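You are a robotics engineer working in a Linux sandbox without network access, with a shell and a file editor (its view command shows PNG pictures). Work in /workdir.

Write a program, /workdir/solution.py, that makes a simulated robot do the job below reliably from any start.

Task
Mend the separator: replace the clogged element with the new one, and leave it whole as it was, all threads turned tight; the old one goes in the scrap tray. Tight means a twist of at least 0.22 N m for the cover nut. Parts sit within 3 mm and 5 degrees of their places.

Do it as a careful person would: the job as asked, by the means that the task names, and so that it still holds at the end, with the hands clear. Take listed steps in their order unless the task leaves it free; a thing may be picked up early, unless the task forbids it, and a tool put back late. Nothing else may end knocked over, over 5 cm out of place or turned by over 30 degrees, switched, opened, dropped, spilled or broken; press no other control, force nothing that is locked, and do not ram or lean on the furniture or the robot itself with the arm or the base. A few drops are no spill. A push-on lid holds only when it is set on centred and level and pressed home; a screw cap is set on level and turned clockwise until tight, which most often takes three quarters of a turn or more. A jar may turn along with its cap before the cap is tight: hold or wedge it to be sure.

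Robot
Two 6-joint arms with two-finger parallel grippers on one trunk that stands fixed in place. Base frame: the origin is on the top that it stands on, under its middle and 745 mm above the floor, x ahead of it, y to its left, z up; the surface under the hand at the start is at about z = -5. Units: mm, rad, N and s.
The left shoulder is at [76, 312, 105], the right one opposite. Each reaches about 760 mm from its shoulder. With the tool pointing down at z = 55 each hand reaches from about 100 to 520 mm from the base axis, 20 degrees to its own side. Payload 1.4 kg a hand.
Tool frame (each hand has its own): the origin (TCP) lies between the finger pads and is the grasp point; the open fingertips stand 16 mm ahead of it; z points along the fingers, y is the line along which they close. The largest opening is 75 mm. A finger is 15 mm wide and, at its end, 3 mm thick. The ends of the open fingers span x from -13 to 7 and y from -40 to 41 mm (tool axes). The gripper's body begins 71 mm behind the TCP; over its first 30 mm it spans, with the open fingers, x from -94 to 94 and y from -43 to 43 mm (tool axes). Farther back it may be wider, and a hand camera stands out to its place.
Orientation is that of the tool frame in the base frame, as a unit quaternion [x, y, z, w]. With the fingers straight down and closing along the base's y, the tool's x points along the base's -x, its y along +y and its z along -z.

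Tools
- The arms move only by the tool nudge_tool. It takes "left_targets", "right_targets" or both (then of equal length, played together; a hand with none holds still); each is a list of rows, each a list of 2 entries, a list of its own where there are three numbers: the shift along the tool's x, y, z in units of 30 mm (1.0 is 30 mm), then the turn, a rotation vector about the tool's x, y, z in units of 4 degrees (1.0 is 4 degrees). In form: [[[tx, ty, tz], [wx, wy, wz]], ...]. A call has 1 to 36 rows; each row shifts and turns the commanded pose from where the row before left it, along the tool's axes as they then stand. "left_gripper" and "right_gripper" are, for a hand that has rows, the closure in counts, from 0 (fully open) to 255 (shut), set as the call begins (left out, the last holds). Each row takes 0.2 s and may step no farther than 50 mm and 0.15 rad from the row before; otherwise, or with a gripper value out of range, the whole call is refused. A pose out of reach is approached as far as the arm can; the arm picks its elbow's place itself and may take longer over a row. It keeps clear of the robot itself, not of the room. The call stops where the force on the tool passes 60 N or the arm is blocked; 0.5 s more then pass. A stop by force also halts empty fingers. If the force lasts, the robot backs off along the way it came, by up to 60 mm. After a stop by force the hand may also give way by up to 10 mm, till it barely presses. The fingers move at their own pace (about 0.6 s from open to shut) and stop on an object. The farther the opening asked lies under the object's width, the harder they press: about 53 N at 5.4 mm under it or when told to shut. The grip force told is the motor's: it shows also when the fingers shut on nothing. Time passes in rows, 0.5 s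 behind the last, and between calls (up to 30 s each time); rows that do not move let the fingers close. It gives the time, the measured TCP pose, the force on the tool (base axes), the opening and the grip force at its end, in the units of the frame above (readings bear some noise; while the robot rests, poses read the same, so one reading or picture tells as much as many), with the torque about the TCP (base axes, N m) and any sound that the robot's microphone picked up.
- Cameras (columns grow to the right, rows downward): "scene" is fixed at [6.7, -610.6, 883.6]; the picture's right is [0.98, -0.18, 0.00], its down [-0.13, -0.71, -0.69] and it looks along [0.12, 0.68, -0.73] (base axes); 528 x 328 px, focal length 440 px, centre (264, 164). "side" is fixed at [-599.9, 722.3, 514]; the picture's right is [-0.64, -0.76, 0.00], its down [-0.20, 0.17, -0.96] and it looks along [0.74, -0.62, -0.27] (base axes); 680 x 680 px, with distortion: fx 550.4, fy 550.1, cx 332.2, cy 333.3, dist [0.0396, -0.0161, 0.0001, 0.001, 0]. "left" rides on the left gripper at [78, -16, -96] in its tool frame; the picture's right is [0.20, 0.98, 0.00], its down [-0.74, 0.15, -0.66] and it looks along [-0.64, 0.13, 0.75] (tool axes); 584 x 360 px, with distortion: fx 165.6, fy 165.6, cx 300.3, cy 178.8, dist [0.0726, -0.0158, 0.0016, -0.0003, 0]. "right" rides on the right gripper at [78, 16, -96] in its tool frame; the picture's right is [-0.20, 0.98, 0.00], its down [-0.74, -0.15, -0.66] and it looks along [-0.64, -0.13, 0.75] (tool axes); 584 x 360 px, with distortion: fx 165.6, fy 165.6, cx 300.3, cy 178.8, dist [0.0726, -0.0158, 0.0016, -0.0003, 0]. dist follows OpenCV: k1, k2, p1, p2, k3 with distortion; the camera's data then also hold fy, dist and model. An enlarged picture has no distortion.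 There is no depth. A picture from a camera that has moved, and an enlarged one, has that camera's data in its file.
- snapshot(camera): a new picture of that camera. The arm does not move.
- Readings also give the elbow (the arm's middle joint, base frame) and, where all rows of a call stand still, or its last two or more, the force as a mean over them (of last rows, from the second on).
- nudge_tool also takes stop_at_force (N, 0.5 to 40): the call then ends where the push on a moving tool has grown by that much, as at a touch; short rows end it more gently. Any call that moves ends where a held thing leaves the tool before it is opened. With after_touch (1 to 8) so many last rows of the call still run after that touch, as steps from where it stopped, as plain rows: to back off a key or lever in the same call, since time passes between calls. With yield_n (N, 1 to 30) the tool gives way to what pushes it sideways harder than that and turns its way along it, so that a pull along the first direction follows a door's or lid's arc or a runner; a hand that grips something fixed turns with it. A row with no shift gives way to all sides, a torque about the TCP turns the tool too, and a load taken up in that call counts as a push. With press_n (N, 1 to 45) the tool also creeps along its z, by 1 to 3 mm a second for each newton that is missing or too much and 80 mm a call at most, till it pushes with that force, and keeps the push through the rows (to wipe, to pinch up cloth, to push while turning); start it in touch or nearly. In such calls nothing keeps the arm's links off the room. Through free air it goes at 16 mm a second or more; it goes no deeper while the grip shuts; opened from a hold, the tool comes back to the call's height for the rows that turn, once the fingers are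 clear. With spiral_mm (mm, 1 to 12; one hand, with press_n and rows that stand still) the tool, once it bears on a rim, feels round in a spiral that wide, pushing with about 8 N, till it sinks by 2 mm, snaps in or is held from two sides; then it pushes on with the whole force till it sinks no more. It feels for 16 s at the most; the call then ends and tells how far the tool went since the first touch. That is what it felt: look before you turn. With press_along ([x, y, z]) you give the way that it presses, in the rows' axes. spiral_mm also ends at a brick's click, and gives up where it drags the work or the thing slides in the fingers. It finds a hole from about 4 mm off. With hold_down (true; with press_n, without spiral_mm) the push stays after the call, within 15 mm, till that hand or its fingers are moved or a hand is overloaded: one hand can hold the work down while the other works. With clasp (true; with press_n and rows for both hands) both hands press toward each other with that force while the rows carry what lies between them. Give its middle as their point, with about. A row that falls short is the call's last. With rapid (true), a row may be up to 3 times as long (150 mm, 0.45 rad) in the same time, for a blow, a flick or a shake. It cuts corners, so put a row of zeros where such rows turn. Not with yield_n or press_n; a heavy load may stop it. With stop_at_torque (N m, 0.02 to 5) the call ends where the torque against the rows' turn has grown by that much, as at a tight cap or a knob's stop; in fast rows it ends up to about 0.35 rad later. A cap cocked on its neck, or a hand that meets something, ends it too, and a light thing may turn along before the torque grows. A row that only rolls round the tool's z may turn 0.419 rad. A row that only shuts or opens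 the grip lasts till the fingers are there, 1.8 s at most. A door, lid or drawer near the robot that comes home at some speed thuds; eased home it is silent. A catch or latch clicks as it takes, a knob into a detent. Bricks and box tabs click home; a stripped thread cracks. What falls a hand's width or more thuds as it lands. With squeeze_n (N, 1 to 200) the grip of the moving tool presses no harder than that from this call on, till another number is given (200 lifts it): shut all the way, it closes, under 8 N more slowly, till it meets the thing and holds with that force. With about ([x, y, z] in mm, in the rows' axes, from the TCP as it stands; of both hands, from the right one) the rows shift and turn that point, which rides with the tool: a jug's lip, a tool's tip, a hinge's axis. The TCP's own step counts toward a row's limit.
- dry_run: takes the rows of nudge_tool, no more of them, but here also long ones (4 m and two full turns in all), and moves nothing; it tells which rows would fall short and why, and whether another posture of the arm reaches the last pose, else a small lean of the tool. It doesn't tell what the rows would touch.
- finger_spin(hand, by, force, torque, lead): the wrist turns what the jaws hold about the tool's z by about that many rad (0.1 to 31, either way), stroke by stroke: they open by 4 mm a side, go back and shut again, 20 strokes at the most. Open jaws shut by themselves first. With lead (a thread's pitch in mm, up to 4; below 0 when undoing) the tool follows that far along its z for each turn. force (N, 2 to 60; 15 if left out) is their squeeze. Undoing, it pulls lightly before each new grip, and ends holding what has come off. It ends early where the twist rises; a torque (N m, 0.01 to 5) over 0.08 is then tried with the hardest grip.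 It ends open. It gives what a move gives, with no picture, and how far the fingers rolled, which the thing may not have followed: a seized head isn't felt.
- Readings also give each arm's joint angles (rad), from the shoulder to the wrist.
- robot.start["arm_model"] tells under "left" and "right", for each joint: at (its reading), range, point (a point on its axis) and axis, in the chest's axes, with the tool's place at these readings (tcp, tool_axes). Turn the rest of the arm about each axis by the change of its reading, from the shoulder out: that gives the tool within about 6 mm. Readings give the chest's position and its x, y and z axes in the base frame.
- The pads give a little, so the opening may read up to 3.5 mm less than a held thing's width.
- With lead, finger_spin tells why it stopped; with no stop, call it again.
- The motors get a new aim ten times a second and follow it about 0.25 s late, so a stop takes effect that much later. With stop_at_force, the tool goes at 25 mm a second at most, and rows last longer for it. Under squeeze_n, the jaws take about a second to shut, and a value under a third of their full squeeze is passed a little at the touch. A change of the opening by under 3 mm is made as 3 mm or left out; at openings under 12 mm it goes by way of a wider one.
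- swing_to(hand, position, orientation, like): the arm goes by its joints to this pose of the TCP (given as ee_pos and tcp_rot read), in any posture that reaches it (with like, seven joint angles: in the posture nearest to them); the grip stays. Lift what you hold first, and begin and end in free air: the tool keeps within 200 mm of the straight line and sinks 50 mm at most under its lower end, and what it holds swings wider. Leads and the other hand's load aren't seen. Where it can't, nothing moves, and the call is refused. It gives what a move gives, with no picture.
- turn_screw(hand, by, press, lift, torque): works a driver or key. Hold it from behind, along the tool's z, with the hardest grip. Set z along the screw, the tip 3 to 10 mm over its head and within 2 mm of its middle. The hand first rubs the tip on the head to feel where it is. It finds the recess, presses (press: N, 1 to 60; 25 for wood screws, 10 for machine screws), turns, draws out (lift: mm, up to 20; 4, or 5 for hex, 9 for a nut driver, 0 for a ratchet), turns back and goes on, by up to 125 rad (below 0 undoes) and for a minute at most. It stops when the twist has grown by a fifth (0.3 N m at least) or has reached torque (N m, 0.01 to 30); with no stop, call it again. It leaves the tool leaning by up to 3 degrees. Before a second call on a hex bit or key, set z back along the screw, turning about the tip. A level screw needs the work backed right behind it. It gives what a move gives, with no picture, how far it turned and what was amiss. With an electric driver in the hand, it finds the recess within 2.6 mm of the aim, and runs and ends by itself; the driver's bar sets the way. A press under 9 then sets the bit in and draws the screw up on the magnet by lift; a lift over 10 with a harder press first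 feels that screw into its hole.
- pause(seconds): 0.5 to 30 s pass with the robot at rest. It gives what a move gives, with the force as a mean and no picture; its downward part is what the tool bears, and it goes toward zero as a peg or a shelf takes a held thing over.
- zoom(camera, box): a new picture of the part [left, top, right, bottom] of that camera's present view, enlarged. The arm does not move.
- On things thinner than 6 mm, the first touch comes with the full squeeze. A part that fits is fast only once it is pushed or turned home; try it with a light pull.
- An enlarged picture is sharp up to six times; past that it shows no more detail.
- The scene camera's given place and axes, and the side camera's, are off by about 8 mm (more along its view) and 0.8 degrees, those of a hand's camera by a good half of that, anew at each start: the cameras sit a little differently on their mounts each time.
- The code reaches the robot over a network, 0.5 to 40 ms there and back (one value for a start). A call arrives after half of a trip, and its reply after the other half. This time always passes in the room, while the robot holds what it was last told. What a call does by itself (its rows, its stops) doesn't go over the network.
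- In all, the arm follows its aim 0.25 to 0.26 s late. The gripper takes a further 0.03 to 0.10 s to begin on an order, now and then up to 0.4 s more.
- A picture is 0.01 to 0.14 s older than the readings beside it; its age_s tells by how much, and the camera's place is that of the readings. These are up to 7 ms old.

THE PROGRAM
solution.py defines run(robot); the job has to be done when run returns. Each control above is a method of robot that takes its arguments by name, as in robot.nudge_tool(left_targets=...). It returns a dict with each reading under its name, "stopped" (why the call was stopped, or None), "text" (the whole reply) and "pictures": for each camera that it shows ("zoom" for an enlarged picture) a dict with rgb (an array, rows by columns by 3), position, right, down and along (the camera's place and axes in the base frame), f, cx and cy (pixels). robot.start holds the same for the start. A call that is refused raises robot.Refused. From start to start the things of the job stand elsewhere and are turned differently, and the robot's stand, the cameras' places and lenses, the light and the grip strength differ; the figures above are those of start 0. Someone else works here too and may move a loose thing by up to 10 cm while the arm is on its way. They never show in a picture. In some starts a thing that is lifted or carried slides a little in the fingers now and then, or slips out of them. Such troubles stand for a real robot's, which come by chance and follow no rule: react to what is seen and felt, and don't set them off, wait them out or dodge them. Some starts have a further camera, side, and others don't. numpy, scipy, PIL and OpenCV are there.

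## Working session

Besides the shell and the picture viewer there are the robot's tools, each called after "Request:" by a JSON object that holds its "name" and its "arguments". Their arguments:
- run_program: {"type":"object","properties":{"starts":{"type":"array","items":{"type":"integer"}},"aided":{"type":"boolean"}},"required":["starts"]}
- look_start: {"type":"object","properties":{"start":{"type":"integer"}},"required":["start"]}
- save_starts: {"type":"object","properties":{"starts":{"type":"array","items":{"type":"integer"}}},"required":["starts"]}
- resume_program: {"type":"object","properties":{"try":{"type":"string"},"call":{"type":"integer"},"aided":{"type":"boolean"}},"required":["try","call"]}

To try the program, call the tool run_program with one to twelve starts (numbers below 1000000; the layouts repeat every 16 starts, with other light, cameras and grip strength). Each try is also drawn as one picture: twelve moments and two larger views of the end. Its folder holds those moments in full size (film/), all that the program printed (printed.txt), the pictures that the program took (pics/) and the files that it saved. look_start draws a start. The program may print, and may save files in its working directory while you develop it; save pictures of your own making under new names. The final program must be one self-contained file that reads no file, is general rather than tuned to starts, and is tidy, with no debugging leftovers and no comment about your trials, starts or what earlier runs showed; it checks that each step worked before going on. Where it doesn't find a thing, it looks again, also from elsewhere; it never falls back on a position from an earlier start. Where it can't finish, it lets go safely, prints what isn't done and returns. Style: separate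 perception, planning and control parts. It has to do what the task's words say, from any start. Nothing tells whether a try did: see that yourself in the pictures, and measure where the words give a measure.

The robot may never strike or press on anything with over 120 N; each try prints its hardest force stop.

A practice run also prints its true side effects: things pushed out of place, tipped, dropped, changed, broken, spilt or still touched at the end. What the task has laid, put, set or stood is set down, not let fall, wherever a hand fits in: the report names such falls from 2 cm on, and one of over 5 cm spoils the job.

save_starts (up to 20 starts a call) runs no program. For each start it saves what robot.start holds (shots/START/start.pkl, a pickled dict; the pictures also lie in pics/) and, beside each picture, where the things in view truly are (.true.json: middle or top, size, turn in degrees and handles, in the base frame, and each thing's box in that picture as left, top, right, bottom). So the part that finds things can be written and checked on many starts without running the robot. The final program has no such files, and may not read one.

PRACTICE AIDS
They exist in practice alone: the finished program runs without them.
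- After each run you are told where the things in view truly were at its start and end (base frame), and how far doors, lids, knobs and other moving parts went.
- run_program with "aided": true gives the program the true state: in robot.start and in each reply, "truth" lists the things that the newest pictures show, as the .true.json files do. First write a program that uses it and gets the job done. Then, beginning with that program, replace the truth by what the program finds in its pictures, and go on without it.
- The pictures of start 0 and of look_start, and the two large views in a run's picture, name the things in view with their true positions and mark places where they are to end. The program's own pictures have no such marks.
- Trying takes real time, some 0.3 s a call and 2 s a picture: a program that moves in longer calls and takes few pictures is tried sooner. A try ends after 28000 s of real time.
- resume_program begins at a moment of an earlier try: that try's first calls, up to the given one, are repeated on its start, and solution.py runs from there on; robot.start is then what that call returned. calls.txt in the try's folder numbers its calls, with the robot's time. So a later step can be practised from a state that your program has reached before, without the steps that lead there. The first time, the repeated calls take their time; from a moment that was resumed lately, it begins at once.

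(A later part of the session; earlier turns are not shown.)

```bash
cd /workdir && cat parts/00* parts/10_geometry.py parts/20_robot.py parts/25_shapes.py
```

```text
"""Replace the clogged element of the fuel separator.

One arm does the job. It first calibrates itself from its hand camera, finds
the parts by fitting their outlines to pictures, and then takes the separator
apart and builds it up again, looking at the result of every step.

Units: mm, rad, N. Poses are 4 x 4 matrices in the base frame.
"""
import itertools
from dataclasses import dataclass, field, replace

import cv2
import numpy as np
from scipy.spatial import ConvexHull
from scipy.spatial.transform import Rotation


class Trouble(Exception):
    """A step did not work out."""


# =============================================================================
# Geometry
# =============================================================================

UP = np.array([0.0, 0.0, 1.0])


def length(v):
    return np.linalg.norm(v, axis=-1)


def unit(v):
    v = np.asarray(v, float)
    return v / np.maximum(length(v), 1e-12)[..., None]


def wrap(angle, period=2 * np.pi):
    return (angle + period / 2) % period - period / 2


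def bearing(v):
    return np.arctan2(v[1], v[0])


def around(angle):
    """Level unit vectors at the given bearings."""
    return np.stack([np.cos(angle), np.sin(angle), np.zeros_like(angle)], axis=-1)


def rot(vector):
    return cv2.Rodrigues(np.asarray(vector, float))[0]


def rotvec(frame):
    return Rotation.from_matrix(frame[:3, :3]).as_rotvec()


def pose(position=(0, 0, 0), rotation=np.eye(3)):
    out = np.eye(4)
    out[:3, :3], out[:3, 3] = rotation, position
    return out


def small_pose(six):
    return pose(six[:3], rot(six[3:6]))


def six_of(frame):
    return np.r_[frame[:3, 3], rotvec(frame)]


def adjoint(frame):
    """Turns small moves in a frame's axes into the same moves in its parent's axes."""
    turn = frame[:3, :3]
    return np.block([[turn, np.cross(frame[:3, 3], turn.T).T], [np.zeros((3, 3)), turn]])


def inv(frame):
    return pose(-frame[:3, :3].T @ frame[:3, 3], frame[:3, :3].T)


def apply(frame, points):
    return np.asarray(points, float) @ frame[:3, :3].T + frame[:3, 3]


def raised(frame, height):
    return pose(height * UP) @ frame


def swivel(centre, angle):
    """A turn about the vertical through `centre`."""
    turn = rot(angle * UP)
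    return pose(centre - turn @ centre, turn)


def blend(a, b, t):
    return pose(a[:3, 3] + t * (b[:3, 3] - a[:3, 3]), a[:3, :3] @ rot(t * rotvec(inv(a) @ b)))


def apart(a, b):
    """Distance and angle between two poses."""
    step = inv(a) @ b
    return length(step[:3, 3]), np.arccos(np.clip((np.trace(step) - 2) / 2, -1, 1))


def tilt_of(frame):
    return np.arccos(np.clip(frame[2, 2], -1, 1))


def prism(radius, low, high, centre=(0, 0, 0)):
    """Corners of an upright prism that encloses a cylinder."""
    ring = radius / np.cos(np.pi / 12) * around(np.arange(12) * np.pi / 6) + centre
    return np.vstack([ring + z * UP for z in np.linspace(low, high, 2 + int((high - low) // 35))])


def box(xs, ys, zs):
    return np.array(list(itertools.product(xs, ys, zs)), float)


# =============================================================================
# The robot's build
# =============================================================================

SIDE = {"left": 1.0, "right": -1.0}
FULL_OPENING = 75.0
FINGER_CORNER = np.array([7.0, 0.0, 16.0])
TOOL_DOWN = np.diag([-1.0, 1.0, -1.0])

# An arm at zero joint angles: upper arm upright, forearm ahead, fingers down.
JOINT_POINTS = np.array([[0, 0, 0], [20, 0, 0], [20, 0, 264], [265, 0, 324], [265, 0, 250], [265, 0, 250.0]])
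JOINT_AXES = np.array([[0, 0, 1], [0, 1, 0], [0, 1, 0], [0, 1, 0], [-1, 0, 0], [0, 0, -1.0]])
JOINT_LOW = np.array([-2.58, -1.535, -1.535, -3.106, -1.535, -2.059])
JOINT_HIGH = np.array([2.58, 2.059, 1.483, -0.035, 1.535, 2.059])
HOME_TCP = pose([221.0, 0, 83.7], TOOL_DOWN)
WRIST = apply(inv(HOME_TCP), JOINT_POINTS[5])
LINK_MASSES = [(1, 1.4, [20, 0, 132]), (2, 1.0, [140, 0, 315]), (3, 0.45, [300, 0, 262]),
               (4, 0.4, [265, 0, 245]), (5, 0.7, [262, 0, 175])]
SAG_PER_NM = np.radians([0, 0.08, 0.13, 0.25, 1.05, 0])


def arm_base(hand):
    return np.array([60.0, 300.0 * SIDE[hand], 105.0])


def tool_pose(position, heading, lean, roll=0.0):
    """Fingers down, then leaned by `lean` so that they point toward `heading`."""
    return pose(position, rot(heading * UP) @ rot([0, -lean, 0]) @ TOOL_DOWN @ rot(roll * UP))


class Chain:
    """The six links of an arm whose shoulder has the pose `base`."""

    def __init__(self, base):
        self.base = base

    def frames(self, q):
        frame, frames = self.base, []
        for point, axis, angle in zip(JOINT_POINTS, JOINT_AXES, q):
            turn = rot(axis * angle)
            frame = frame @ pose(point - turn @ point, turn)
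            frames.append(frame)
        return frames

    def forward(self, q):
        return self.frames(q)[-1] @ HOME_TCP

    def inverse(self, tool):
        """Joint angles for a tool pose (elbow up), or None if it is too far away."""
        tool = inv(self.base) @ tool
        wrist = apply(tool, WRIST)
        yaw = bearing(wrist)
        axes = rot(-yaw * UP) @ tool[:3, :3]
        bend = np.arcsin(np.clip(-axes[1, 2], -1, 1))
        pitch = np.arctan2(-axes[0, 2], -axes[2, 2])
        rest = rot([bend, 0, 0]) @ rot([0, -pitch, 0]) @ axes
        roll = np.arctan2(rest[0, 1], rest[1, 1])
        offset, upper, fore, drop = length(np.diff(JOINT_POINTS[:5], axis=0))
        out = length(wrist[:2]) + drop * np.sin(pitch) - offset
        high = wrist[2] + drop * np.cos(pitch)
        cosine = (out ** 2 + high ** 2 - upper ** 2 - fore ** 2) / (2 * upper * fore)
        if abs(cosine) > 1:
            return None
        knee = np.arccos(cosine)
        shoulder = np.arctan2(out, high) - np.arctan2(fore * np.sin(knee), upper + fore * cosine)
        elbow = knee - np.arctan2(*(JOINT_POINTS[3] - JOINT_POINTS[2])[::2])
        return np.array([yaw, shoulder, elbow, pitch - shoulder - elbow, bend, roll])

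    def sag(self, q):
        """How far the joints bend under the arm's weight, unseen by the motors."""
        frames = self.frames(q)
        pivots = np.array([apply(f, p) for f, p in zip(frames, JOINT_POINTS)])
        axes = np.array([f[:3, :3] @ a for f, a in zip(frames, JOINT_AXES)])
        torque = np.zeros(6)
        for link, mass, centre in LINK_MASSES:
            lever = apply(frames[link], centre) - pivots
            moment = lever[:, 0] * axes[:, 1] - lever[:, 1] * axes[:, 0]
            torque[:link + 1] += 0.00981 * mass * moment[:link + 1]
        return SAG_PER_NM * torque


def read_pose(reply, hand):
    return pose(reply[hand + "_ee_pos"], Rotation.from_quat(reply[hand + "_tcp_rot"]).as_matrix())


def camera_pose(picture):
    axes = np.column_stack([picture["right"], picture["down"], picture["along"]])
    return pose(picture["position"], Rotation.from_matrix(axes).as_matrix())


class Kinematics:
    """Links what the motors read to where the hand and its camera truly are, in a frame that is level."""

    def __init__(self, hand, start):
        self.hand = hand
        self.read = Chain(pose(arm_base(hand)))
        self.given_mount = inv(read_pose(start, hand)) @ camera_pose(start["pictures"][hand])
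        self.set_errors(np.zeros(14))

    def set_errors(self, errors):
        """Takes six joint offsets, the six errors of the camera's mount and the two tilts of the stand."""
        self.errors, self.offsets = errors, errors[:6]
        self.mount = self.given_mount @ small_pose(errors[6:12])
        self.true = Chain(pose(arm_base(self.hand), rot([*errors[12:], 0])))

    def true_angles(self, motors):
        return motors + self.offsets + self.read.sag(motors)

    def motor_angles(self, q):
        return q - self.offsets - self.read.sag(q - self.offsets)

    def true_pose(self, reading):
        return self.true.forward(self.true_angles(self.read.inverse(reading)))

    def anchor(self, reading, camera):
        """Sets the joint offsets from one known pose of the camera; this holds near that posture."""
        change = self.true.inverse(camera @ inv(self.mount)) - self.true_angles(self.read.inverse(reading))
        self.set_errors(self.errors + np.r_[change, np.zeros(8)])

    def reading_at(self, picture):
        return camera_pose(picture) @ inv(self.given_mount)


def hand_hulls(opening):
    """Corner points of the gripper's convex pieces, in the tool frame."""
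    hulls = [box((-92, 6), (-45, 45), (-52, -82)), box((-75, -13), (-31, 31), (-82, -150))]
    finger = np.array([[7.5, 0, 16], [7.5, 3.5, 16], [-5, 0, 16], [-5, 3.5, 16], [8, 0, -53], [8, 23, -53],
                       [-56, 0, -53], [-56, 23, -53]])
    carriage = box((-95, 8), (-1, 25), (-40, -62))
    for side in (1, -1):
        hulls += [(piece + [0, opening / 2, 0]) * [1, side, 1] for piece in (finger, carriage)]
    return hulls


# =============================================================================
# The things of the job. Each has its own frame: origin under its middle, z up.
# =============================================================================

def crease(points, tangents, first, second, outline_only=False):
    """Edge samples: place, direction and the normals of the two faces that meet there."""
    columns = np.broadcast_arrays(points, unit(tangents), unit(first), unit(second))
    return np.column_stack([*columns, np.full(len(points), outline_only)])


def rim(radius, z, facing, count=48, side=1, centre=(0, 0, 0)):
    """A circle where a level face (looking up: +1, down: -1) meets a wall (outer: +1, inner: -1)."""
    out = around((np.arange(count) + 0.5) * 2 * np.pi / count)
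    return crease(radius * out + z * UP + centre, np.cross(UP, out), side * out if side else facing * UP,
                  facing * UP if facing else side * out)


def border(corners, count, normal=UP):
    """The sides of a flat polygon."""
    shares = np.linspace(0.1, 0.9, count)[:, None]
    corners = np.asarray(corners, float)
    return np.vstack([crease(a + shares * (b - a), b - a, normal, normal)
                      for a, b in zip(corners, np.roll(corners, 1, axis=0))])


def rectangle(x, y, z):
    return np.array([[x, y, z], [-x, y, z], [-x, -y, z], [x, -y, z]], float)


def wall(radius, low, high, count):
    """Samples of a turned surface: radius, height, and the normal's outward and upward parts."""
    return np.array([[radius, z, 1.0, 0.0] for z in np.linspace(low, high, count)])


@dataclass(eq=False)
class Shape:
    name: str
    edges: np.ndarray
    hulls: list
    turned: np.ndarray = field(default_factory=lambda: np.zeros((0, 4)))
    cores: tuple = ()           # opaque cylinders (radius, low, high), which hide what lies behind them
    colour: str = ""            # what the spots look like
    spots: tuple = ()
    skin: float = 0.0           # spots on the axis are seen on a wall of this radius
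    symmetry: float = 0.0       # the turn about z after which it looks the same; 0 if it is round
    radius: float = 0.0
    height: float = 0.0

    def outline(self, eyes, thin=1):
        """Points, directions and visibility of the outline, for each eye (in the shape's frame)."""
        edges, (r, z, outward, upward) = self.edges[::thin], self.turned[::thin].T
        sight = unit(eyes[:, None] - edges[:, :3])
        first, second = (sight * edges[:, 6:9]).sum(axis=2) > 0, (sight * edges[:, 9:12]).sum(axis=2) > 0
        seen = [np.where(edges[:, 12] > 0, first ^ second, first | second)]
        points, tangents = [np.broadcast_to(edges[:, :3], sight.shape)], [np.broadcast_to(edges[:, 3:6], sight.shape)]
        cosine = (outward * r - upward * (eyes[:, 2:] - z)) / (outward * length(eyes[:, :2])[:, None] + 1e-9)
        for side in (1, -1):
            out = around(bearing(eyes.T)[:, None] + side * np.arccos(np.clip(cosine, -1, 1)))
            points.append(r[:, None] * out + z[:, None] * UP)
            tangents.append(outward[:, None] * UP - upward[:, None] * out)
            seen.append(np.abs(cosine) < 0.95)
        points, tangents, seen = (np.concatenate(pieces, axis=1) for pieces in (points, tangents, seen))
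        return points, tangents, seen & ~self.hides(eyes[:, None], points, -0.8)

    def hides(self, eye, points, grown):
        """Whether the sight lines from the eye to the points cross a core."""
        way = eye - points
        a, b = (way[..., :2] ** 2).sum(axis=-1) + 1e-9, (way[..., :2] * points[..., :2]).sum(axis=-1)
        hidden = np.zeros(a.shape, bool)
        for radius, low, high in self.cores:
            square = b ** 2 - a * ((points[..., :2] ** 2).sum(axis=-1) - (radius + grown) ** 2)
            root = np.sqrt(np.maximum(square, 0))
            levels = [(z - points[..., 2]) / (way[..., 2] + 1e-9) for z in (low - grown, high + grown)]
            enters = np.maximum(np.maximum((-b - root) / a, np.minimum(*levels)), 0)
            hidden |= enters < np.minimum(np.minimum((-b + root) / a, np.maximum(*levels)), 1)
        return hidden


def joined(lower, upper, place):
    """One shape made of two on the same axis; `place` is the upper one's pose in the frame of the lower."""
    edges, height = upper.edges.copy(), place[2, 3]
    edges[:, :12] = (edges[:, :12].reshape(-1, 3) @ place[:3, :3].T).reshape(-1, 12)
    edges[:, 2] += height
    return replace(lower, edges=np.vstack([lower.edges, edges]),
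                   turned=np.vstack([lower.turned, upper.turned + [0, height, 0, 0]]),
                   cores=lower.cores + tuple((radius, low + height, high + height) for radius, low, high in upper.cores))


def element_shape(name, colour):
    edges = [rim(29.0, 81.3, 1), rim(7.7, 82.0, 1, 24, side=0), rim(29.0, 0.7, -1), rim(7.7, 0.0, -1, 24, side=0),
             rim(29.0, 78.0, 0)]
    return Shape(name, np.vstack(edges), [prism(29, 0, 82)], wall(29.0, 8, 74, 14), cores=((29, 0, 82),),
                 colour=colour, spots=((0, 0, 20), (0, 0, 40), (0, 0, 60)), skin=28.0, radius=29.0, height=82.0)


def cover_shape():
    bend = np.radians(np.linspace(8, 68, 8))
    dome = np.column_stack([18 + 24 * np.cos(bend), 76 + 22 * np.sin(bend), np.cos(bend), np.sin(bend)])
    turned = np.vstack([wall(42.0, 6, 74, 14), dome, wall(18.0, 100, 110, 5)])
    return Shape("filter cover", np.vstack([rim(42.0, 0.0, -1), rim(18.0, 112.0, 1, 32)]),
                 [prism(42, 0, 94), prism(18, 94, 112)], turned, radius=42.0, height=112.0)


def nut_shape():
    low, high, edges = 8.2, 23.6, [rim(12.9, 0.0, -1, 36)]
    for lobe in np.arange(6) * np.pi / 3:
        out = around(lobe + np.radians([-10, -3.5, 3.5, 10]))
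        inward = around(lobe + np.radians(30 + np.array([-42, -14, 14, 42])))
        scallop = 22.4 * around(lobe + np.pi / 6) - 5.9 * inward
        for (z, facing), (points, normal) in itertools.product(((low, -1), (high, 1)), ((19.7 * out, out), (scallop, inward))):
            edges.append(crease(points + z * UP, np.cross(UP, normal), normal, facing * UP))
        for angle, before, after in np.radians([(-15, -30, -11.5), (-7.5, -11.5, -4), (0, -4, 4), (7.5, 4, 11.5), (15, 11.5, 30)]):
            points = 19.8 * around(lobe + angle) + np.linspace(low + 2, high - 2, 4)[:, None] * UP
            edges.append(crease(points, UP, around(lobe + before), around(lobe + after), outline_only=True))
    return Shape("cover nut", np.vstack(edges), [prism(12.9, 0, low), prism(20, low, high)], wall(12.9, 1, 6.5, 6),
                 cores=((12.9, 0, low), (17.3, low, high)), colour="dark", spots=((0, 0, 13), (0, 0, 19)),
                 skin=17.0, symmetry=np.pi / 3, radius=20.0, height=24.0)


def base_shape():
    bolts = rectangle(62, 52, 13)
    edges = [border(rectangle(75.2, 65.2, 5.7), 12), rim(49.8, 50.0, 1, 64, side=0), rim(44.5, 50.0, 1, 48, side=0)]
    edges += [rim(5.4, 0.0, 1, 18, side=0, centre=bolt) for bolt in bolts] + [rim(3.8, 170.0, 1, 12, side=0)]
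    hulls = [box((-76, 76), (-66, 66), (0, 13)), prism(54, 0, 50), box((-92, 92), (-12, 12), (0, 40)), prism(8, 0, 170)]
    return Shape("separator", np.vstack(edges), hulls, np.vstack([wall(7.0, 56, 124, 10), wall(4.8, 133, 166, 12)]),
                 cores=((50, 0, 50),), colour="yellow",
                 spots=(*bolts, (80, 0, 24), (-80, 0, 24)), symmetry=np.pi, radius=50.0, height=170.0)


def tray_shape():
    return Shape("scrap tray", border(rectangle(90, 70, 35), 14), [box((-90, 90), (-70, 70), (0, 35))], colour="red",
                 spots=(*rectangle(72, 52, 32), (0, 0, 32)), symmetry=np.pi, radius=70.0, height=35.0)


def leaflet_shape():
    face = np.array([[-210, -96, 1], [210, -96, 1], [210, 45, 264], [-210, 45, 264.0]])
    hull = np.vstack([face + [0, -3, 2], face + [0, 8, 2], rectangle(210, 97, 0)])
    return Shape("leaflet", border(face, 14, np.array([0, -0.88, 0.47])), [hull], colour="pale",
                 spots=tuple(0.9 * face + 0.1 * face.mean(axis=0)), symmetry=2 * np.pi, radius=210.0, height=265.0)


SEAT, NUT_SEAT, STUD_TIP = 43.0, 155.0, 170.0
NEW, OLD = element_shape("new element", "yellow"), element_shape("clogged element", "dark")
COVER, NUT, BASE, TRAY, LEAFLET = cover_shape(), nut_shape(), base_shape(), tray_shape(), leaflet_shape()

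cat: 'parts/00*': No such file or directory
```

```bash
cd /workdir && cat parts/70_arm.py parts/75_cell.py parts/80_job.py
```

```text
# =============================================================================
# Control: the arm and its camera
# =============================================================================

class Arm:
    """Moves one arm to true poses, making up for its calibration and for the droop of its soft joints."""

    ROW_TIME, ROWS_PER_CALL = 0.2, 36

    def __init__(self, robot, hand):
        self.robot, self.hand, self.reply = robot, hand, robot.start
        self.kinematics = Kinematics(hand, robot.start)
        self.lens = robot.start["pictures"][hand]
        self.aim = self.reading
        self.droop = np.zeros(6)

    @property
    def reading(self):
        return read_pose(self.reply, self.hand)

    @property
    def tool(self):
        return self.kinematics.true_pose(self.reading)

    @property
    def motors(self):
        return self.kinematics.read.inverse(self.reading)

    @property
    def angles(self):
        """The true joint angles that the present aim stands for."""
        return self.kinematics.true_angles(self.kinematics.read.inverse(self.aim) - self.droop)

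    @property
    def target(self):
        return self.kinematics.true.forward(self.angles)

    @property
    def opening(self):
        return self.reply[self.hand + "_gripper_width"]

    def send(self, aims, opening=None, **options):
        """Plays commanded poses, one a row. Returns False if the robot stopped short."""
        if opening is not None:
            options[self.hand + "_gripper"] = int(round(255 * (1 - np.clip(opening / FULL_OPENING, 0, 1))))
        for first in range(0, len(aims), self.ROWS_PER_CALL):
            rows, last = [], self.aim
            for aim in aims[first:first + self.ROWS_PER_CALL]:
                step, last = inv(last) @ aim, aim
                rows.append([(step[:3, 3] / 30).tolist(), (np.degrees(rotvec(step)) / 4).tolist()])
            self.reply = self.robot.nudge_tool(**{self.hand + "_targets": rows}, **options)
            self.aim = last
            if self.reply["stopped"]:
                self.aim = self.kinematics.read.forward(self.motors + self.droop)
                return False
        return True

    def swing(self, aim):
        """An absolute move through free air; after it the commanded pose is known exactly."""
        orientation = Rotation.from_matrix(aim[:3, :3]).as_quat()
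        self.reply = self.robot.swing_to(hand=self.hand, position=aim[:3, 3].tolist(), orientation=orientation.tolist())
        self.aim = aim

    def follow(self, tools, **options):
        angles = [self.kinematics.true.inverse(tool) for tool in tools]
        if any(q is None for q in angles):
            raise Trouble("a pose is out of reach")
        motors = [np.clip(self.kinematics.motor_angles(q) + self.droop, JOINT_LOW, JOINT_HIGH) for q in angles]
        return self.send([self.kinematics.read.forward(q) for q in motors], **options)

    def line(self, goal, speed=60.0, **options):
        start = self.target
        distance, angle = apart(start, goal)
        count = 1 + int(max(distance / (speed * self.ROW_TIME), angle / 0.08))
        return self.follow([blend(start, goal, (i + 1) / count) for i in range(count)], **options)

    def sweep(self, goal, **options):
        """Goes straight in joint space, easing in and out."""
        start = self.angles
        for count in itertools.count(1):
            shares = np.arange(count + 1) / count
            shares -= 0.6 * np.sin(2 * np.pi * shares) / (2 * np.pi)
            tools = [self.kinematics.true.forward(start + t * (goal - start)) for t in shares]
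            if (np.array([apart(a, b) for a, b in zip(tools, tools[1:])]) < [32, 0.13]).all():
                return self.follow(tools[1:], **options)

    def travel(self, space, goal):
        for q in space.path(self.angles, goal):
            if not self.sweep(q):
                raise Trouble("the arm was stopped on its way")

    def settle(self, goal, tolerance=0.7, point=(0, 0, 0), tries=5):
        """Corrects the aim, in free air, till `point` of the tool frame rests at its goal."""
        for attempt in range(tries):
            miss = apply(goal, point) - apply(self.tool, point)
            if length(miss) < tolerance and apart(goal, self.tool)[1] < 0.012:
                break
            error = self.kinematics.motor_angles(self.kinematics.true.inverse(goal)) - self.motors
            self.droop = np.clip(self.droop + (0.7 if attempt else 1.0) * error, -0.12, 0.12)
            self.follow([goal])

    def look(self, points=None):
        """A picture enlarged on the given points, or a wide one."""
        size = np.array(self.lens["rgb"].shape[1::-1])
        low, high = np.zeros(2), size
        if points is not None:
            local = apply(inv(self.tool @ self.kinematics.mount), points)
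            pixels = [self.lens["cx"], self.lens["cy"]] + self.lens["f"] * local[:, :2] / np.maximum(local[:, 2:], 10.0)
            low, high = np.clip([pixels.min(axis=0), pixels.max(axis=0)], 0, size)
            half = size / 2 * np.clip(((high - low + 8) / size).max(), 1 / 6, 1)
            middle = np.clip((low + high) / 2, half, size - half)
            low, high = middle - half, middle + half
        reply = self.robot.zoom(camera=self.hand, box=[int(round(v)) for v in (*low, *high)])
        return View(reply["pictures"]["zoom"], self.kinematics, self.opening)


SURVEY = [(0.0, -0.1, -0.25, -0.12, 0.85, -1.5), (0.0, -0.5, -0.05, -0.45, 0.0, 0.0), (0.1, -0.5, 0.0, -0.12, -0.85, 1.5),
          (0.1, 0.3, -0.7, -0.12, -0.95, 1.3), (0.55, 0.2, -0.7, -0.4, -0.6, -0.6), (0.6, -0.15, -0.2, -0.12, -0.85, 1.5),
          (0.7, -0.8, 0.05, -0.15, 0.0, 0.0), (1.0, -0.5, 0.05, -0.12, -0.8, 1.7), (1.05, 0.25, -0.75, -0.12, -0.5, 1.2),
          (1.2, -0.3, -0.2, -0.3, 0.0, 0.0), (1.4, -0.6, 0.05, -0.4, 0.7, 0.6), (1.5, 0.3, -0.7, -0.12, 0.95, -1.3),
          (1.5, -0.45, 0.0, -0.12, 0.85, -1.5), (0.8, -0.1, -0.25, -0.12, 0.85, -1.7)]
RAISED = np.array([0.0, -0.5, 0.0, -0.2, 0.0, 0.0])


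class Cell:
    """The two arms in their scene: one works, and the other holds its camera on the separator."""

    def __init__(self, robot):
        self.arm, self.witness = Arm(robot, "right"), Arm(robot, "left")
        self.scene = Scene()

    def space(self, opening=FULL_OPENING, load=(), without=()):
        hulls = robot_hulls(self.witness.kinematics, self.witness.angles) + self.scene.hulls(without)
        return FreeSpace(self.arm.kinematics, Obstacles(self.scene.table, hulls), opening, load)

    def raise_arms(self):
        for arm in (self.witness, self.arm):
            arm.sweep(arm.angles + [0, -0.3, -0.3, 0, 0, 0])
            arm.swing(arm.kinematics.read.forward(np.r_[arm.motors[0], RAISED[1:]]))
        self.witness.sweep(np.r_[1.2, RAISED[1:]])

    def survey(self):
        """Calibrates the working arm and finds the things on the table."""
        arm, places, calibration = self.arm, self.scene.places, Calibration(self.arm.kinematics)
        for q in SURVEY:
            arm.sweep(np.array(q))
            calibration.add(arm.look())
        calibration.solve()
        for shape in (BASE, NEW, TRAY, LEAFLET):
            place = search(shape, pose([300, -50, self.scene.table]), 480, calibration.views, shape.symmetry)
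            places[shape] = fit(shape, place, calibration.views, doubt_of(3, 5, 0, 0.03)).place
        for shape, height in ((OLD, SEAT), (COVER, SEAT), (NUT, NUT_SEAT)):
            places[shape] = raised(places[BASE], height)
        self.measure_separator(calibration)
        for shape in (NEW, TRAY, LEAFLET):
            places[shape][2, 3] = self.scene.table
            places[shape] = fit(shape, places[shape], calibration.views, doubt_of(4, 0, 0, 0.02)).place

    def measure_separator(self, calibration):
        """Looks at the separator from close by, which also sharpens the calibration where the work is done."""
        arm, scene, places = self.arm, self.scene, self.scene.places
        middle, space, details = scene.on_stud(70), self.space(), {}
        candidates = [c for c in viewpoints(space, middle, (190, 300), (0.5, 1.1), 100) if c[1] > 40]
        for q in spread_out(candidates, middle, 7):
            arm.travel(space, q)
            calibration.add(arm.look())
            view = details[len(calibration.views) - 1] = arm.look(np.vstack(scene.hulls((NEW, TRAY, LEAFLET))))
            view.shift(places[BASE] @ inv(fit(BASE, places[BASE], [view], doubt_of(4, 4, 0.02, 0.02), scene.others(BASE)).place))
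        nut = inv(places[BASE]) @ fit(NUT, raised(places[NUT], 1), list(details.values()), doubt_of(0, 2.5, 0, 0.6)).place
        whole, element = joined(BASE, NUT, nut), [(OLD, places[OLD])]
        for index, view in details.items():
            calibration.add_sighting(index, view.camera, fit(whole, places[BASE], [view], doubt_of(2, 2, 0.015, 0.015), element))
        base = calibration.solve(places[BASE])
        places.update({BASE: base, OLD: raised(base, SEAT), COVER: raised(base, SEAT), NUT: base @ nut})

    def post_witness(self):
        """Brings the idle arm's camera to the separator's side and finds where it then is."""
        centre = self.scene.on_stud(0)
        hulls = robot_hulls(self.arm.kinematics, self.arm.angles) + self.scene.hulls() + [work_zone(self.arm.hand, centre)]
        space = FreeSpace(self.witness.kinematics, Obstacles(self.scene.table, hulls), FULL_OPENING)
        self.witness.travel(space, witness_posts(space, self.arm.hand, centre)[0])
        base, element = self.scene.places[BASE], [(OLD, self.scene.places[OLD])]
        whole = joined(BASE, NUT, inv(base) @ self.scene.places[NUT])
        for margin, doubt in ((40, doubt_of(15, 15, 0.04, 0.04)), (5, doubt_of(4, 4, 0.02, 0.02))):
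            view = self.witness.look(np.vstack([prism(95 + margin, -margin, 10, centre), prism(25 + margin, 170, 185 + margin, centre)]))
            sighting = fit(whole, base, [view], doubt, element)
            self.witness.kinematics.anchor(view.reading, base @ inv(sighting.place) @ view.camera)


class Job(Cell):
    def __init__(self, robot):
        super().__init__(robot)
        self.held, self.grip = None, None

    @property
    def heading(self):
        return bearing(self.arm.target[:3, 2])

    def load(self):
        return apply(self.grip, np.vstack(self.held.hulls)) if self.held else ()

    def go(self, tool):
        self.arm.travel(self.space(self.arm.opening, self.load()), self.arm.kinematics.true.inverse(tool))

    def heading_for(self, shape, place, rise, liked=None):
        on_stud = length((place - self.scene.on_stud(0))[:2]) < 20
        space = self.space(GRIPS[shape].opening, without=self.scene.stack() if on_stud else [shape])
        heading = best_heading(space, GRIPS[shape], place, rise, liked)[0]
        if heading is None:
            raise Trouble(f"no way to handle the {shape.name} there")
        return heading

    def sight(self, shape, guess, doubt):
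        """Measures a part that is between the fingers."""
        arm, scene = self.arm, self.scene
        at_stud = length((guess[:3, 3] - scene.on_stud(0))[:2]) < 40
        frame = apply(guess, prism(shape.radius + 8, -30 if at_stud else -10, shape.height + 10))
        views = [a.look(frame).between_fingers(arm.tool, arm.opening) for a in ([arm, self.witness] if at_stud else [arm])]
        s = fit(shape, guess, views, doubt, scene.others(shape))
        return s

    def take(self, shape, rise):
        arm, grip, place = self.arm, GRIPS[shape], self.scene.places[shape]
        heading = self.heading_for(shape, place[:3, 3], rise)
        arm.send([arm.aim], grip.opening)
        self.go(backed(grip.tool(place[:3, 3], heading)))
        place = self.sight(shape, place, doubt_of(2, 1, 0, 0.3)).place
        tool = grip.tool(place[:3, 3], heading)
        for goal in (raised(backed(tool, 10), 5), tool):
            arm.line(goal)
            arm.settle(goal, 1.0)
        arm.send([arm.aim] * 6, 0, squeeze_n=grip.squeeze)
        self.held, self.grip = shape, inv(arm.tool) @ place
        self.regard()
        del self.scene.places[shape]

    def regard(self):
        doubt = adjoint(inv(self.grip)) @ np.diag([2, 0.7, 2, 0.01, 0.04, 0.01])
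        self.grip = inv(self.arm.tool) @ self.sight(self.held, self.arm.tool @ self.grip, doubt).place
        return self.arm.tool @ self.grip

    def tool_for(self, place, heading):
        """The tool pose that has the held part upright at `place`."""
        tool = inv(self.grip)
        return pose(place, rot((heading - bearing(tool[:3, 2])) * UP)) @ tool

    def lift(self, rise):
        self.arm.line(raised(self.arm.target, rise), 40)
        self.regard()

    def let_go(self):
        arm, shape = self.arm, self.held
        self.scene.places[shape], self.held = arm.tool @ self.grip, None
        arm.send([arm.aim] * 3, GRIPS[shape].opening)
        arm.line(backed(arm.target))

    def put(self, spot):
        arm, shape = self.arm, self.held
        heading = self.heading_for(shape, spot, 60)
        self.go(self.tool_for(spot + 60 * UP, heading))
        self.regard()
        tool = self.tool_for(spot, heading)
        arm.line(raised(tool, 10))
        arm.settle(raised(tool, 10), 1.5)
        arm.line(raised(tool, -2), 20)
        self.let_go()
        self.scene.places[shape] = self.sight(shape, pose(spot), doubt_of(3, 1, 0, 0.5)).place

    def mount(self, heights):
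        arm, shape, scene = self.arm, self.held, self.scene
        heading = self.heading_for(shape, scene.on_stud(heights[-1]), STUD_TIP + 25 - heights[-1])
        self.go(self.tool_for(scene.on_stud(STUD_TIP + 25), heading))
        for height in heights:
            self.regard()
            tool = self.tool_for(scene.on_stud(height), heading)
            arm.line(tool, 25)
            if height > STUD_TIP:
                arm.settle(tool, point=self.grip[:3, 3])
        self.regard()

    def park(self):
        scene, shape = self.scene, self.held
        zones = [prism(10, 0, 10, scene.on_stud(0))]
        for other, place in [(OLD, scene.on_stud(SEAT)), (OLD, scene.places[TRAY][:3, 3])] + [(s, p[:3, 3]) for s, p in scene.places.items() if s in GRIPS]:
            tool = GRIPS[other].tool(place, self.heading_for(other, place, 60))
            zones.append(apply(tool, box((-90, 100), (-45, 45), (-125, -75))))
        feet = np.vstack(scene.hulls() + [box((20, 100), (-400, 400), (0,)), prism(50, 0, 1)])
        self.put(parking_spot(self.space(GRIPS[shape].opening), shape, feet, Obstacles(scene.table, zones), scene.on_stud(0)))

    def arc(self, heading, rise=0.0, step=0.12):
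        start, centre = self.arm.target, self.scene.on_stud(0)
        turn = wrap(heading - self.heading)
        count = 1 + int(max(abs(turn) / step, abs(rise) / 4))
        return self.arm.follow([raised(swivel(centre, t * turn) @ start, t * rise) for t in np.arange(1, count + 1) / count])

    def nut_height(self):
        place = self.scene.places[NUT]
        view = self.witness.look(prism(30, -20, 35, place[:3, 3])).between_fingers(self.arm.tool, self.arm.opening)
        place = self.scene.places[NUT] = fit(NUT, place, [view], doubt_of(1, 2, 0, 0.3)).place
        return place[2, 3] - self.scene.table

    def unscrew(self):
        arm, scene, grip = self.arm, self.scene, GRIPS[NUT]
        first, last = stroke_range(self.space(grip.opening, without=scene.stack()), grip, scene.on_stud(NUT_SEAT))
        height = self.nut_height()
        arm.send([arm.aim], grip.opening)
        self.go(backed(grip.tool(scene.on_stud(height), (first + last) / 2)))
        for stroke in range(60):
            tool = grip.tool(scene.on_stud(height), self.heading)
            arm.line(tool)
            self.arc(first)
            arm.settle(arm.target, 1.5)
            arm.send([arm.aim] * 6, 0, squeeze_n=25 if stroke else 50)
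            self.arc(last, 4 if height > 162 else 0.5)
            before, height = height, self.nut_height()
            if height > before + 1.8:
                break
            arm.send([arm.aim] * 2, grip.opening)
        self.held, self.grip = NUT, inv(arm.tool) @ scene.places.pop(NUT)
        self.arc(self.heading, 6)
        self.arc((first + last) / 2, 10)
        self.lift(15)
```

```bash
cd /workdir && cat parts/30_view.py parts/40_fit.py parts/50_scene.py
```

```text
# =============================================================================
# Perception: pictures
# =============================================================================

class View:
    """An undistorted picture of the hand camera, with where it was taken from."""

    def __init__(self, picture, kinematics, opening):
        self.rgb = np.ascontiguousarray(picture["rgb"], np.uint8)
        self.f = float(picture["f"])
        self.centre = np.array([picture["cx"], picture["cy"]]) - 0.5
        self.size = np.array(self.rgb.shape[1::-1])
        self.light = np.percentile(self.rgb[::8, ::8, 1], 75) + 4.0
        self.smooth = cv2.GaussianBlur(self.rgb.astype(np.float32), (0, 0), 0.8)
        self.shade = 0.5 * float(self.rgb.mean()) + 5.0
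        self.opening = opening
        self.reading = kinematics.reading_at(picture)
        self.edge_maps = {}
        self.locate(kinematics)

    def locate(self, kinematics):
        self.tool = kinematics.true_pose(self.reading)
        self.camera = self.tool @ kinematics.mount
        self.eye = self.camera[:3, 3]
        self.covered = self.hand_mask()

    def shift(self, correction):
        """Corrects where the picture was taken from."""
        self.tool, self.camera = correction @ self.tool, correction @ self.camera
        self.eye = self.camera[:3, 3]

    def project(self, points):
        """Pixels of points, and whether they show."""
        local = (points - self.eye) @ self.camera[:3, :3]
        pixels = self.centre + self.f * local[..., :2] / np.maximum(local[..., 2:], 1.0)
        inside = (local[..., 2] > 20) & ((pixels > 2) & (pixels < self.size - 3)).all(axis=-1)
        return pixels, inside & ~self.at(self.covered, pixels)

    def rays(self, pixels):
        """Directions, in the camera's axes, in which these pixels look."""
        flat = (np.asarray(pixels, float) - self.centre) / self.f
        return unit(np.column_stack([flat, np.ones(len(flat))]))

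    def mask_of(self, hulls, margin):
        """The pixels that convex bodies cover, or come within `margin` (rad) of."""
        mask = np.zeros(self.rgb.shape[:2], np.uint8)
        for hull in hulls:
            local = apply(inv(self.camera), hull)
            corners = cv2.convexHull(np.int32(self.centre + self.f * local[:, :2] / np.maximum(local[:, 2:], 10.0)))
            cv2.fillConvexPoly(mask, corners, 1)
            cv2.polylines(mask, [corners], True, 1, 1 + int(2 * margin * self.f))
        return mask > 0

    def hand_mask(self, margin=0.025):
        return self.mask_of([apply(self.tool, hull) for hull in hand_hulls(self.opening)], margin)

    def between_fingers(self, tool, opening):
        """Counts as covered only what hides a part that is between the fingers of a hand at `tool`."""
        eye = apply(inv(tool), self.eye)
        hulls = [hull for hull in hand_hulls(opening) if eye[1] * np.sign(hull[:, 1].mean()) > opening / 2 or eye[2] < hull[:, 2].max() < 0]
        self.covered = self.mask_of([apply(tool, hull) for hull in hulls], 0.005)
        return self

    def at(self, image, pixels):
        index = np.clip(np.rint(pixels), 0, self.size - 1).astype(int)
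        return image[index[..., 1], index[..., 0]]

    def tones(self, blur):
        """The picture on a logarithmic scale, so that contrast counts alike in light and shade."""
        light = cv2.GaussianBlur(self.rgb.astype(np.float32), (0, 0), blur)
        return np.log(light + self.shade)

    def edge_map(self, blur):
        """Per pixel a complex number: twice the edge normal's angle, and a strength that levels off at 1."""
        if blur not in self.edge_maps:
            down, right = np.gradient(self.tones(blur), axis=(0, 1))
            slope = (right + 1j * down) * np.hypot(blur, 0.8)
            self.edge_maps[blur] = np.complex64((slope ** 2).sum(axis=2) / ((np.abs(slope) ** 2).sum(axis=2) + 0.04 ** 2))
        return self.edge_maps[blur]

    def looks(self, colour, pixels):
        """From 0 to 1, how much the pixels are of that colour."""
        red, green, blue = np.moveaxis(self.at(self.rgb, pixels) + 4.0, -1, 0)
        measure = {"red": lambda: (red / green - 1.25) / 0.4, "yellow": lambda: (green / blue - 1.3) / 0.4,
                   "dark": lambda: (0.85 - green / self.light) / 0.25, "pale": lambda: (green / self.light - 0.55) / 0.3}[colour]()
        return np.clip(measure, 0, 1)


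# =============================================================================
# Perception: finding a shape's pose from its outline
# =============================================================================

def trace(shape, places, view, others=(), thin=1):
    """The outline of a shape at each of `places`: points, pixels, normals in the picture, visibility."""
    turns, shifts = places[:, :3, :3], places[:, :3, 3]
    points, tangents, seen = shape.outline(np.einsum("cji,cj->ci", turns, view.eye - shifts), thin)
    points = points @ turns.transpose(0, 2, 1) + shifts[:, None]
    pixels, shown = view.project(points)
    along = unit(view.project(points + 0.1 * tangents @ turns.transpose(0, 2, 1))[0] - pixels)
    for other, place in others:
        seen = seen & ~other.hides(apply(inv(place), view.eye), apply(inv(place), points), 0.5)
    return points, pixels, along[..., ::-1] * [1, -1], seen & shown


def colour_agreement(shape, places, views):
    """From 0 to 1, how well the pictures have the shape's colour at each place."""
    if not shape.colour:
        return np.ones(len(places))
    spots = np.array(shape.spots) @ places[:, :3, :3].transpose(0, 2, 1) + places[:, None, :3, 3]
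    axes, total, count = places[:, None, :3, 2], 0.3, 0.5
    for view in views:
        pixels, shown = view.project(spots + shape.skin * unit(np.cross(axes, np.cross(view.eye - spots, axes))))
        total, count = total + (view.looks(shape.colour, pixels) * shown).sum(axis=1), count + shown.sum(axis=1)
    return total / count


def edge_agreement(shape, places, views, slack, others=(), thin=1):
    """From 0 to 1, how well the pictures show the shape's outline within `slack` (mm) of each place."""
    total, count = 0.0, 0.0
    for view in views:
        distance = np.median(length(places[:, :3, 3] + shape.height / 2 * UP - view.eye))
        blur = 2 ** np.clip(np.round(np.log2(0.6 * slack * view.f / distance)), 0, 4)
        _, pixels, normals, seen = trace(shape, places, view, others, thin)
        match = (view.at(view.edge_map(blur), pixels) * (normals[..., 0] - 1j * normals[..., 1]) ** 2).real
        total, count = total + (match * seen).sum(axis=1), count + seen.sum(axis=1) + 0.1 * seen.shape[1]
    return total / count


def edges_near(view, pixels, normals, reach):
    """For each outline pixel the offset along its normal to the likeliest edge, and that edge's strength."""
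    steps = np.arange(-int(reach) - 2, int(reach) + 3)
    lanes = np.array([-2, 0, 2])[:, None, None, None] * (normals[:, None, ::-1] * [1, -1])
    grid = np.float32(pixels[:, None] + steps[:, None] * normals[:, None] + lanes)
    profile = np.mean([cv2.remap(view.smooth, lane, None, cv2.INTER_LINEAR, borderMode=cv2.BORDER_REPLICATE) for lane in grid], axis=0)
    slope = length(np.gradient(profile, axis=1)) / (profile.mean(axis=(1, 2))[:, None] + view.shade)
    before, middle, after = slope[:, :-2], slope[:, 1:-1], slope[:, 2:]
    strength = np.where((middle > before) & (middle >= after), middle ** 2 / (middle ** 2 + 0.04 ** 2), 0)
    offsets = steps[1:-1] + 0.5 * (after - before) / np.maximum(2 * middle - before - after, 1e-9)
    best = (np.sqrt(strength * middle) * np.exp(-0.5 * (steps[1:-1] / (0.6 * reach)) ** 2)).argmax(axis=1)
    rows = np.arange(len(pixels))
    return np.clip(offsets[rows, best], -reach - 2, reach + 2), strength[rows, best]


def outline_slopes(shape, place, view, others):
    """The visible outline: pixels, normals, pixels per mm, and how it shifts with small moves in the shape's frame."""
    points, pixels, normals, seen = (a[0] for a in trace(shape, place[None], view, others))
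    points, pixels, normals = points[seen], pixels[seen], normals[seen]
    depth = (points - view.eye) @ view.camera[:3, 2]
    pull = np.column_stack([view.f * normals, ((view.centre - pixels) * normals).sum(axis=1)]) / depth[:, None]
    pull = pull @ view.camera[:3, :3].T @ place[:3, :3]
    scale = view.f / max((place[:3, 3] - view.eye) @ view.camera[:3, 2], 50.0)
    return pixels, normals, scale, np.column_stack([pull, np.cross(apply(inv(place), points), pull)])


def outline_equations(shape, place, view, reach, others):
    """Normal equations for the small move, in the shape's frame, that lays its outline on the picture's edges."""
    pixels, normals, scale, slope = outline_slopes(shape, place, view, others)
    if len(pixels) < 6:
        return np.zeros((6, 6)), np.zeros(6)
    offsets, strength = edges_near(view, pixels, normals, max(reach * scale, 2.0))
    noise = np.hypot(0.7, 0.25 * reach * scale)
    weight = strength * noise ** 2 / (noise ** 2 + 0.5 * offsets ** 2) ** 2
    return (slope.T * weight) @ slope, slope.T @ (weight * offsets)


def home_in(shape, guess, views, doubt, others):
    """A coarse-to-fine random search for a few different moves that explain the pictures, in multiples of `doubt`."""
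    random, count = np.random.default_rng(0), doubt.shape[1]
    slopes = np.vstack([slope / scale for *_, scale, slope in (outline_slopes(shape, guess, v, others) for v in views)]) @ doubt
    squares, axes = np.linalg.eigh(slopes.T @ slopes / max(len(slopes), 1))
    effect = np.sqrt(np.maximum(squares, 1e-12))
    best, slack = np.zeros((1, count)), max(effect.max() / 2, 0.8)
    tries = 1.3 * random.normal(size=(int(min(40 * np.prod(np.hypot(1, 2 * effect / slack)), 2500)), count))
    while slack > 0.35:
        tries = np.vstack([best, tries])
        places = guess @ np.array([small_pose(move) for move in tries @ (doubt @ axes).T])
        scores = edge_agreement(shape, places, views, slack + 0.3, others, thin=2) - 0.002 * (tries ** 2).sum(axis=1)
        tries, best = tries[np.argsort(-scores)], []
        while len(tries) and len(best) < 6:
            best.append(tries[0])
            tries = tries[length((tries - tries[0]) * effect) > slack]
        slack *= 0.7
        tries = np.repeat(best, 40, axis=0) + random.normal(size=(40 * len(best), count)) * np.minimum(0.6, 0.7 * slack / effect)
    return np.array(best[:3]) @ axes.T


@dataclass
class Sighting:
    place: np.ndarray
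    score: float                # how well the outline lies on edges, from 0 to 1
    weight: np.ndarray          # the inverse covariance of the place, in the shape's frame


def fit(shape, guess, views, doubt, others=()):
    """Refines a pose. The columns of `doubt` are the likely errors of the guess, as moves in the shape's frame."""
    sightings = []
    for amounts in home_in(shape, guess, views, doubt, others):
        for reach in (2.5, 2.0, 1.5, 1.2, 1.0, 0.8, 0.8):
            equations = [outline_equations(shape, guess @ small_pose(doubt @ amounts), view, reach, others) for view in views]
            normal, pull = (sum(terms) for terms in zip(*equations))
            amounts = amounts + np.linalg.solve(np.eye(len(amounts)) + doubt.T @ normal @ doubt, doubt.T @ pull - amounts)
        place = guess @ small_pose(doubt @ amounts)
        score = edge_agreement(shape, place[None], views, 0.5, others)[0] - 0.002 * amounts @ amounts
        sightings.append(Sighting(place, score, normal))
    return max(sightings, key=lambda sighting: sighting.score)


def doubt_of(sideways, upward, tilt=0.0, turn=0.0):
    return np.diag([sideways, sideways, upward, tilt, tilt, turn])


def spread_over(place, radius, step, turns=(0.0,)):
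    """Copies of a pose, shifted over a level disc and turned about the vertical."""
    ticks = step * np.arange(-int(radius / step), int(radius / step) + 1)
    shifts = box(ticks, ticks, (0,))
    shifts = shifts[length(shifts) <= radius + step / 2]
    places = np.repeat([swivel(place[:3, 3], turn) @ place for turn in turns], len(shifts), axis=0)
    places[:, :3, 3] += np.tile(shifts, (len(turns), 1))
    return places


def search(shape, about, radius, views, period, others=()):
    """The pose that agrees best with the pictures, within `radius` of `about` and at any turn up to `period`."""
    step = min(0.2 * shape.radius, 24.0, max(radius / 3, 1.0))
    count = max(1, int(np.ceil(period * length(np.vstack(shape.hulls) @ about[:2, :3].T).max() / step / 1.2)))
    turn = period / count
    places = spread_over(about, radius, step, turn * np.arange(count))

    def best(places, keep, thin):
        scores = [colour_agreement(shape, chunk, views) if thin is None else
                  edge_agreement(shape, chunk, views, step, others, thin) * (0.6 + colour_agreement(shape, chunk, views))
                  for chunk in np.array_split(places, 1 + len(places) // 3000)]
        return places[np.argsort(-np.concatenate(scores))[:keep]]

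    if shape.colour:
        places = best(places, 15000, None)
    places = best(best(places, 400, 5), 12, 1)
    while step > 1.2:
        step, turn = step / 2, turn / 2
        finer = [spread_over(place, 1.2 * step, step, np.unique([-turn, 0, turn])) for place in places]
        places = best(np.unique(np.vstack(finer).round(6), axis=0), 8, 1)
    return places[0]


class Scene:
    """Where the things stand, as far as it is known."""

    def __init__(self):
        self.places = {}

    @property
    def table(self):
        return self.places[BASE][2, 3] if BASE in self.places else -5.0

    def on_stud(self, height):
        return self.places[BASE][:3, 3] + height * UP

    def stack(self):
        """The things that make up the separator just now."""
        return [shape for shape, place in self.places.items() if length((place[:3, 3] - self.on_stud(0))[:2]) < 20]

    def hulls(self, without=()):
        return [apply(place, hull) for shape, place in self.places.items() if shape not in without for hull in shape.hulls]

    def others(self, shape):
        return [(other, place) for other, place in self.places.items() if other is not shape and other.cores]
```

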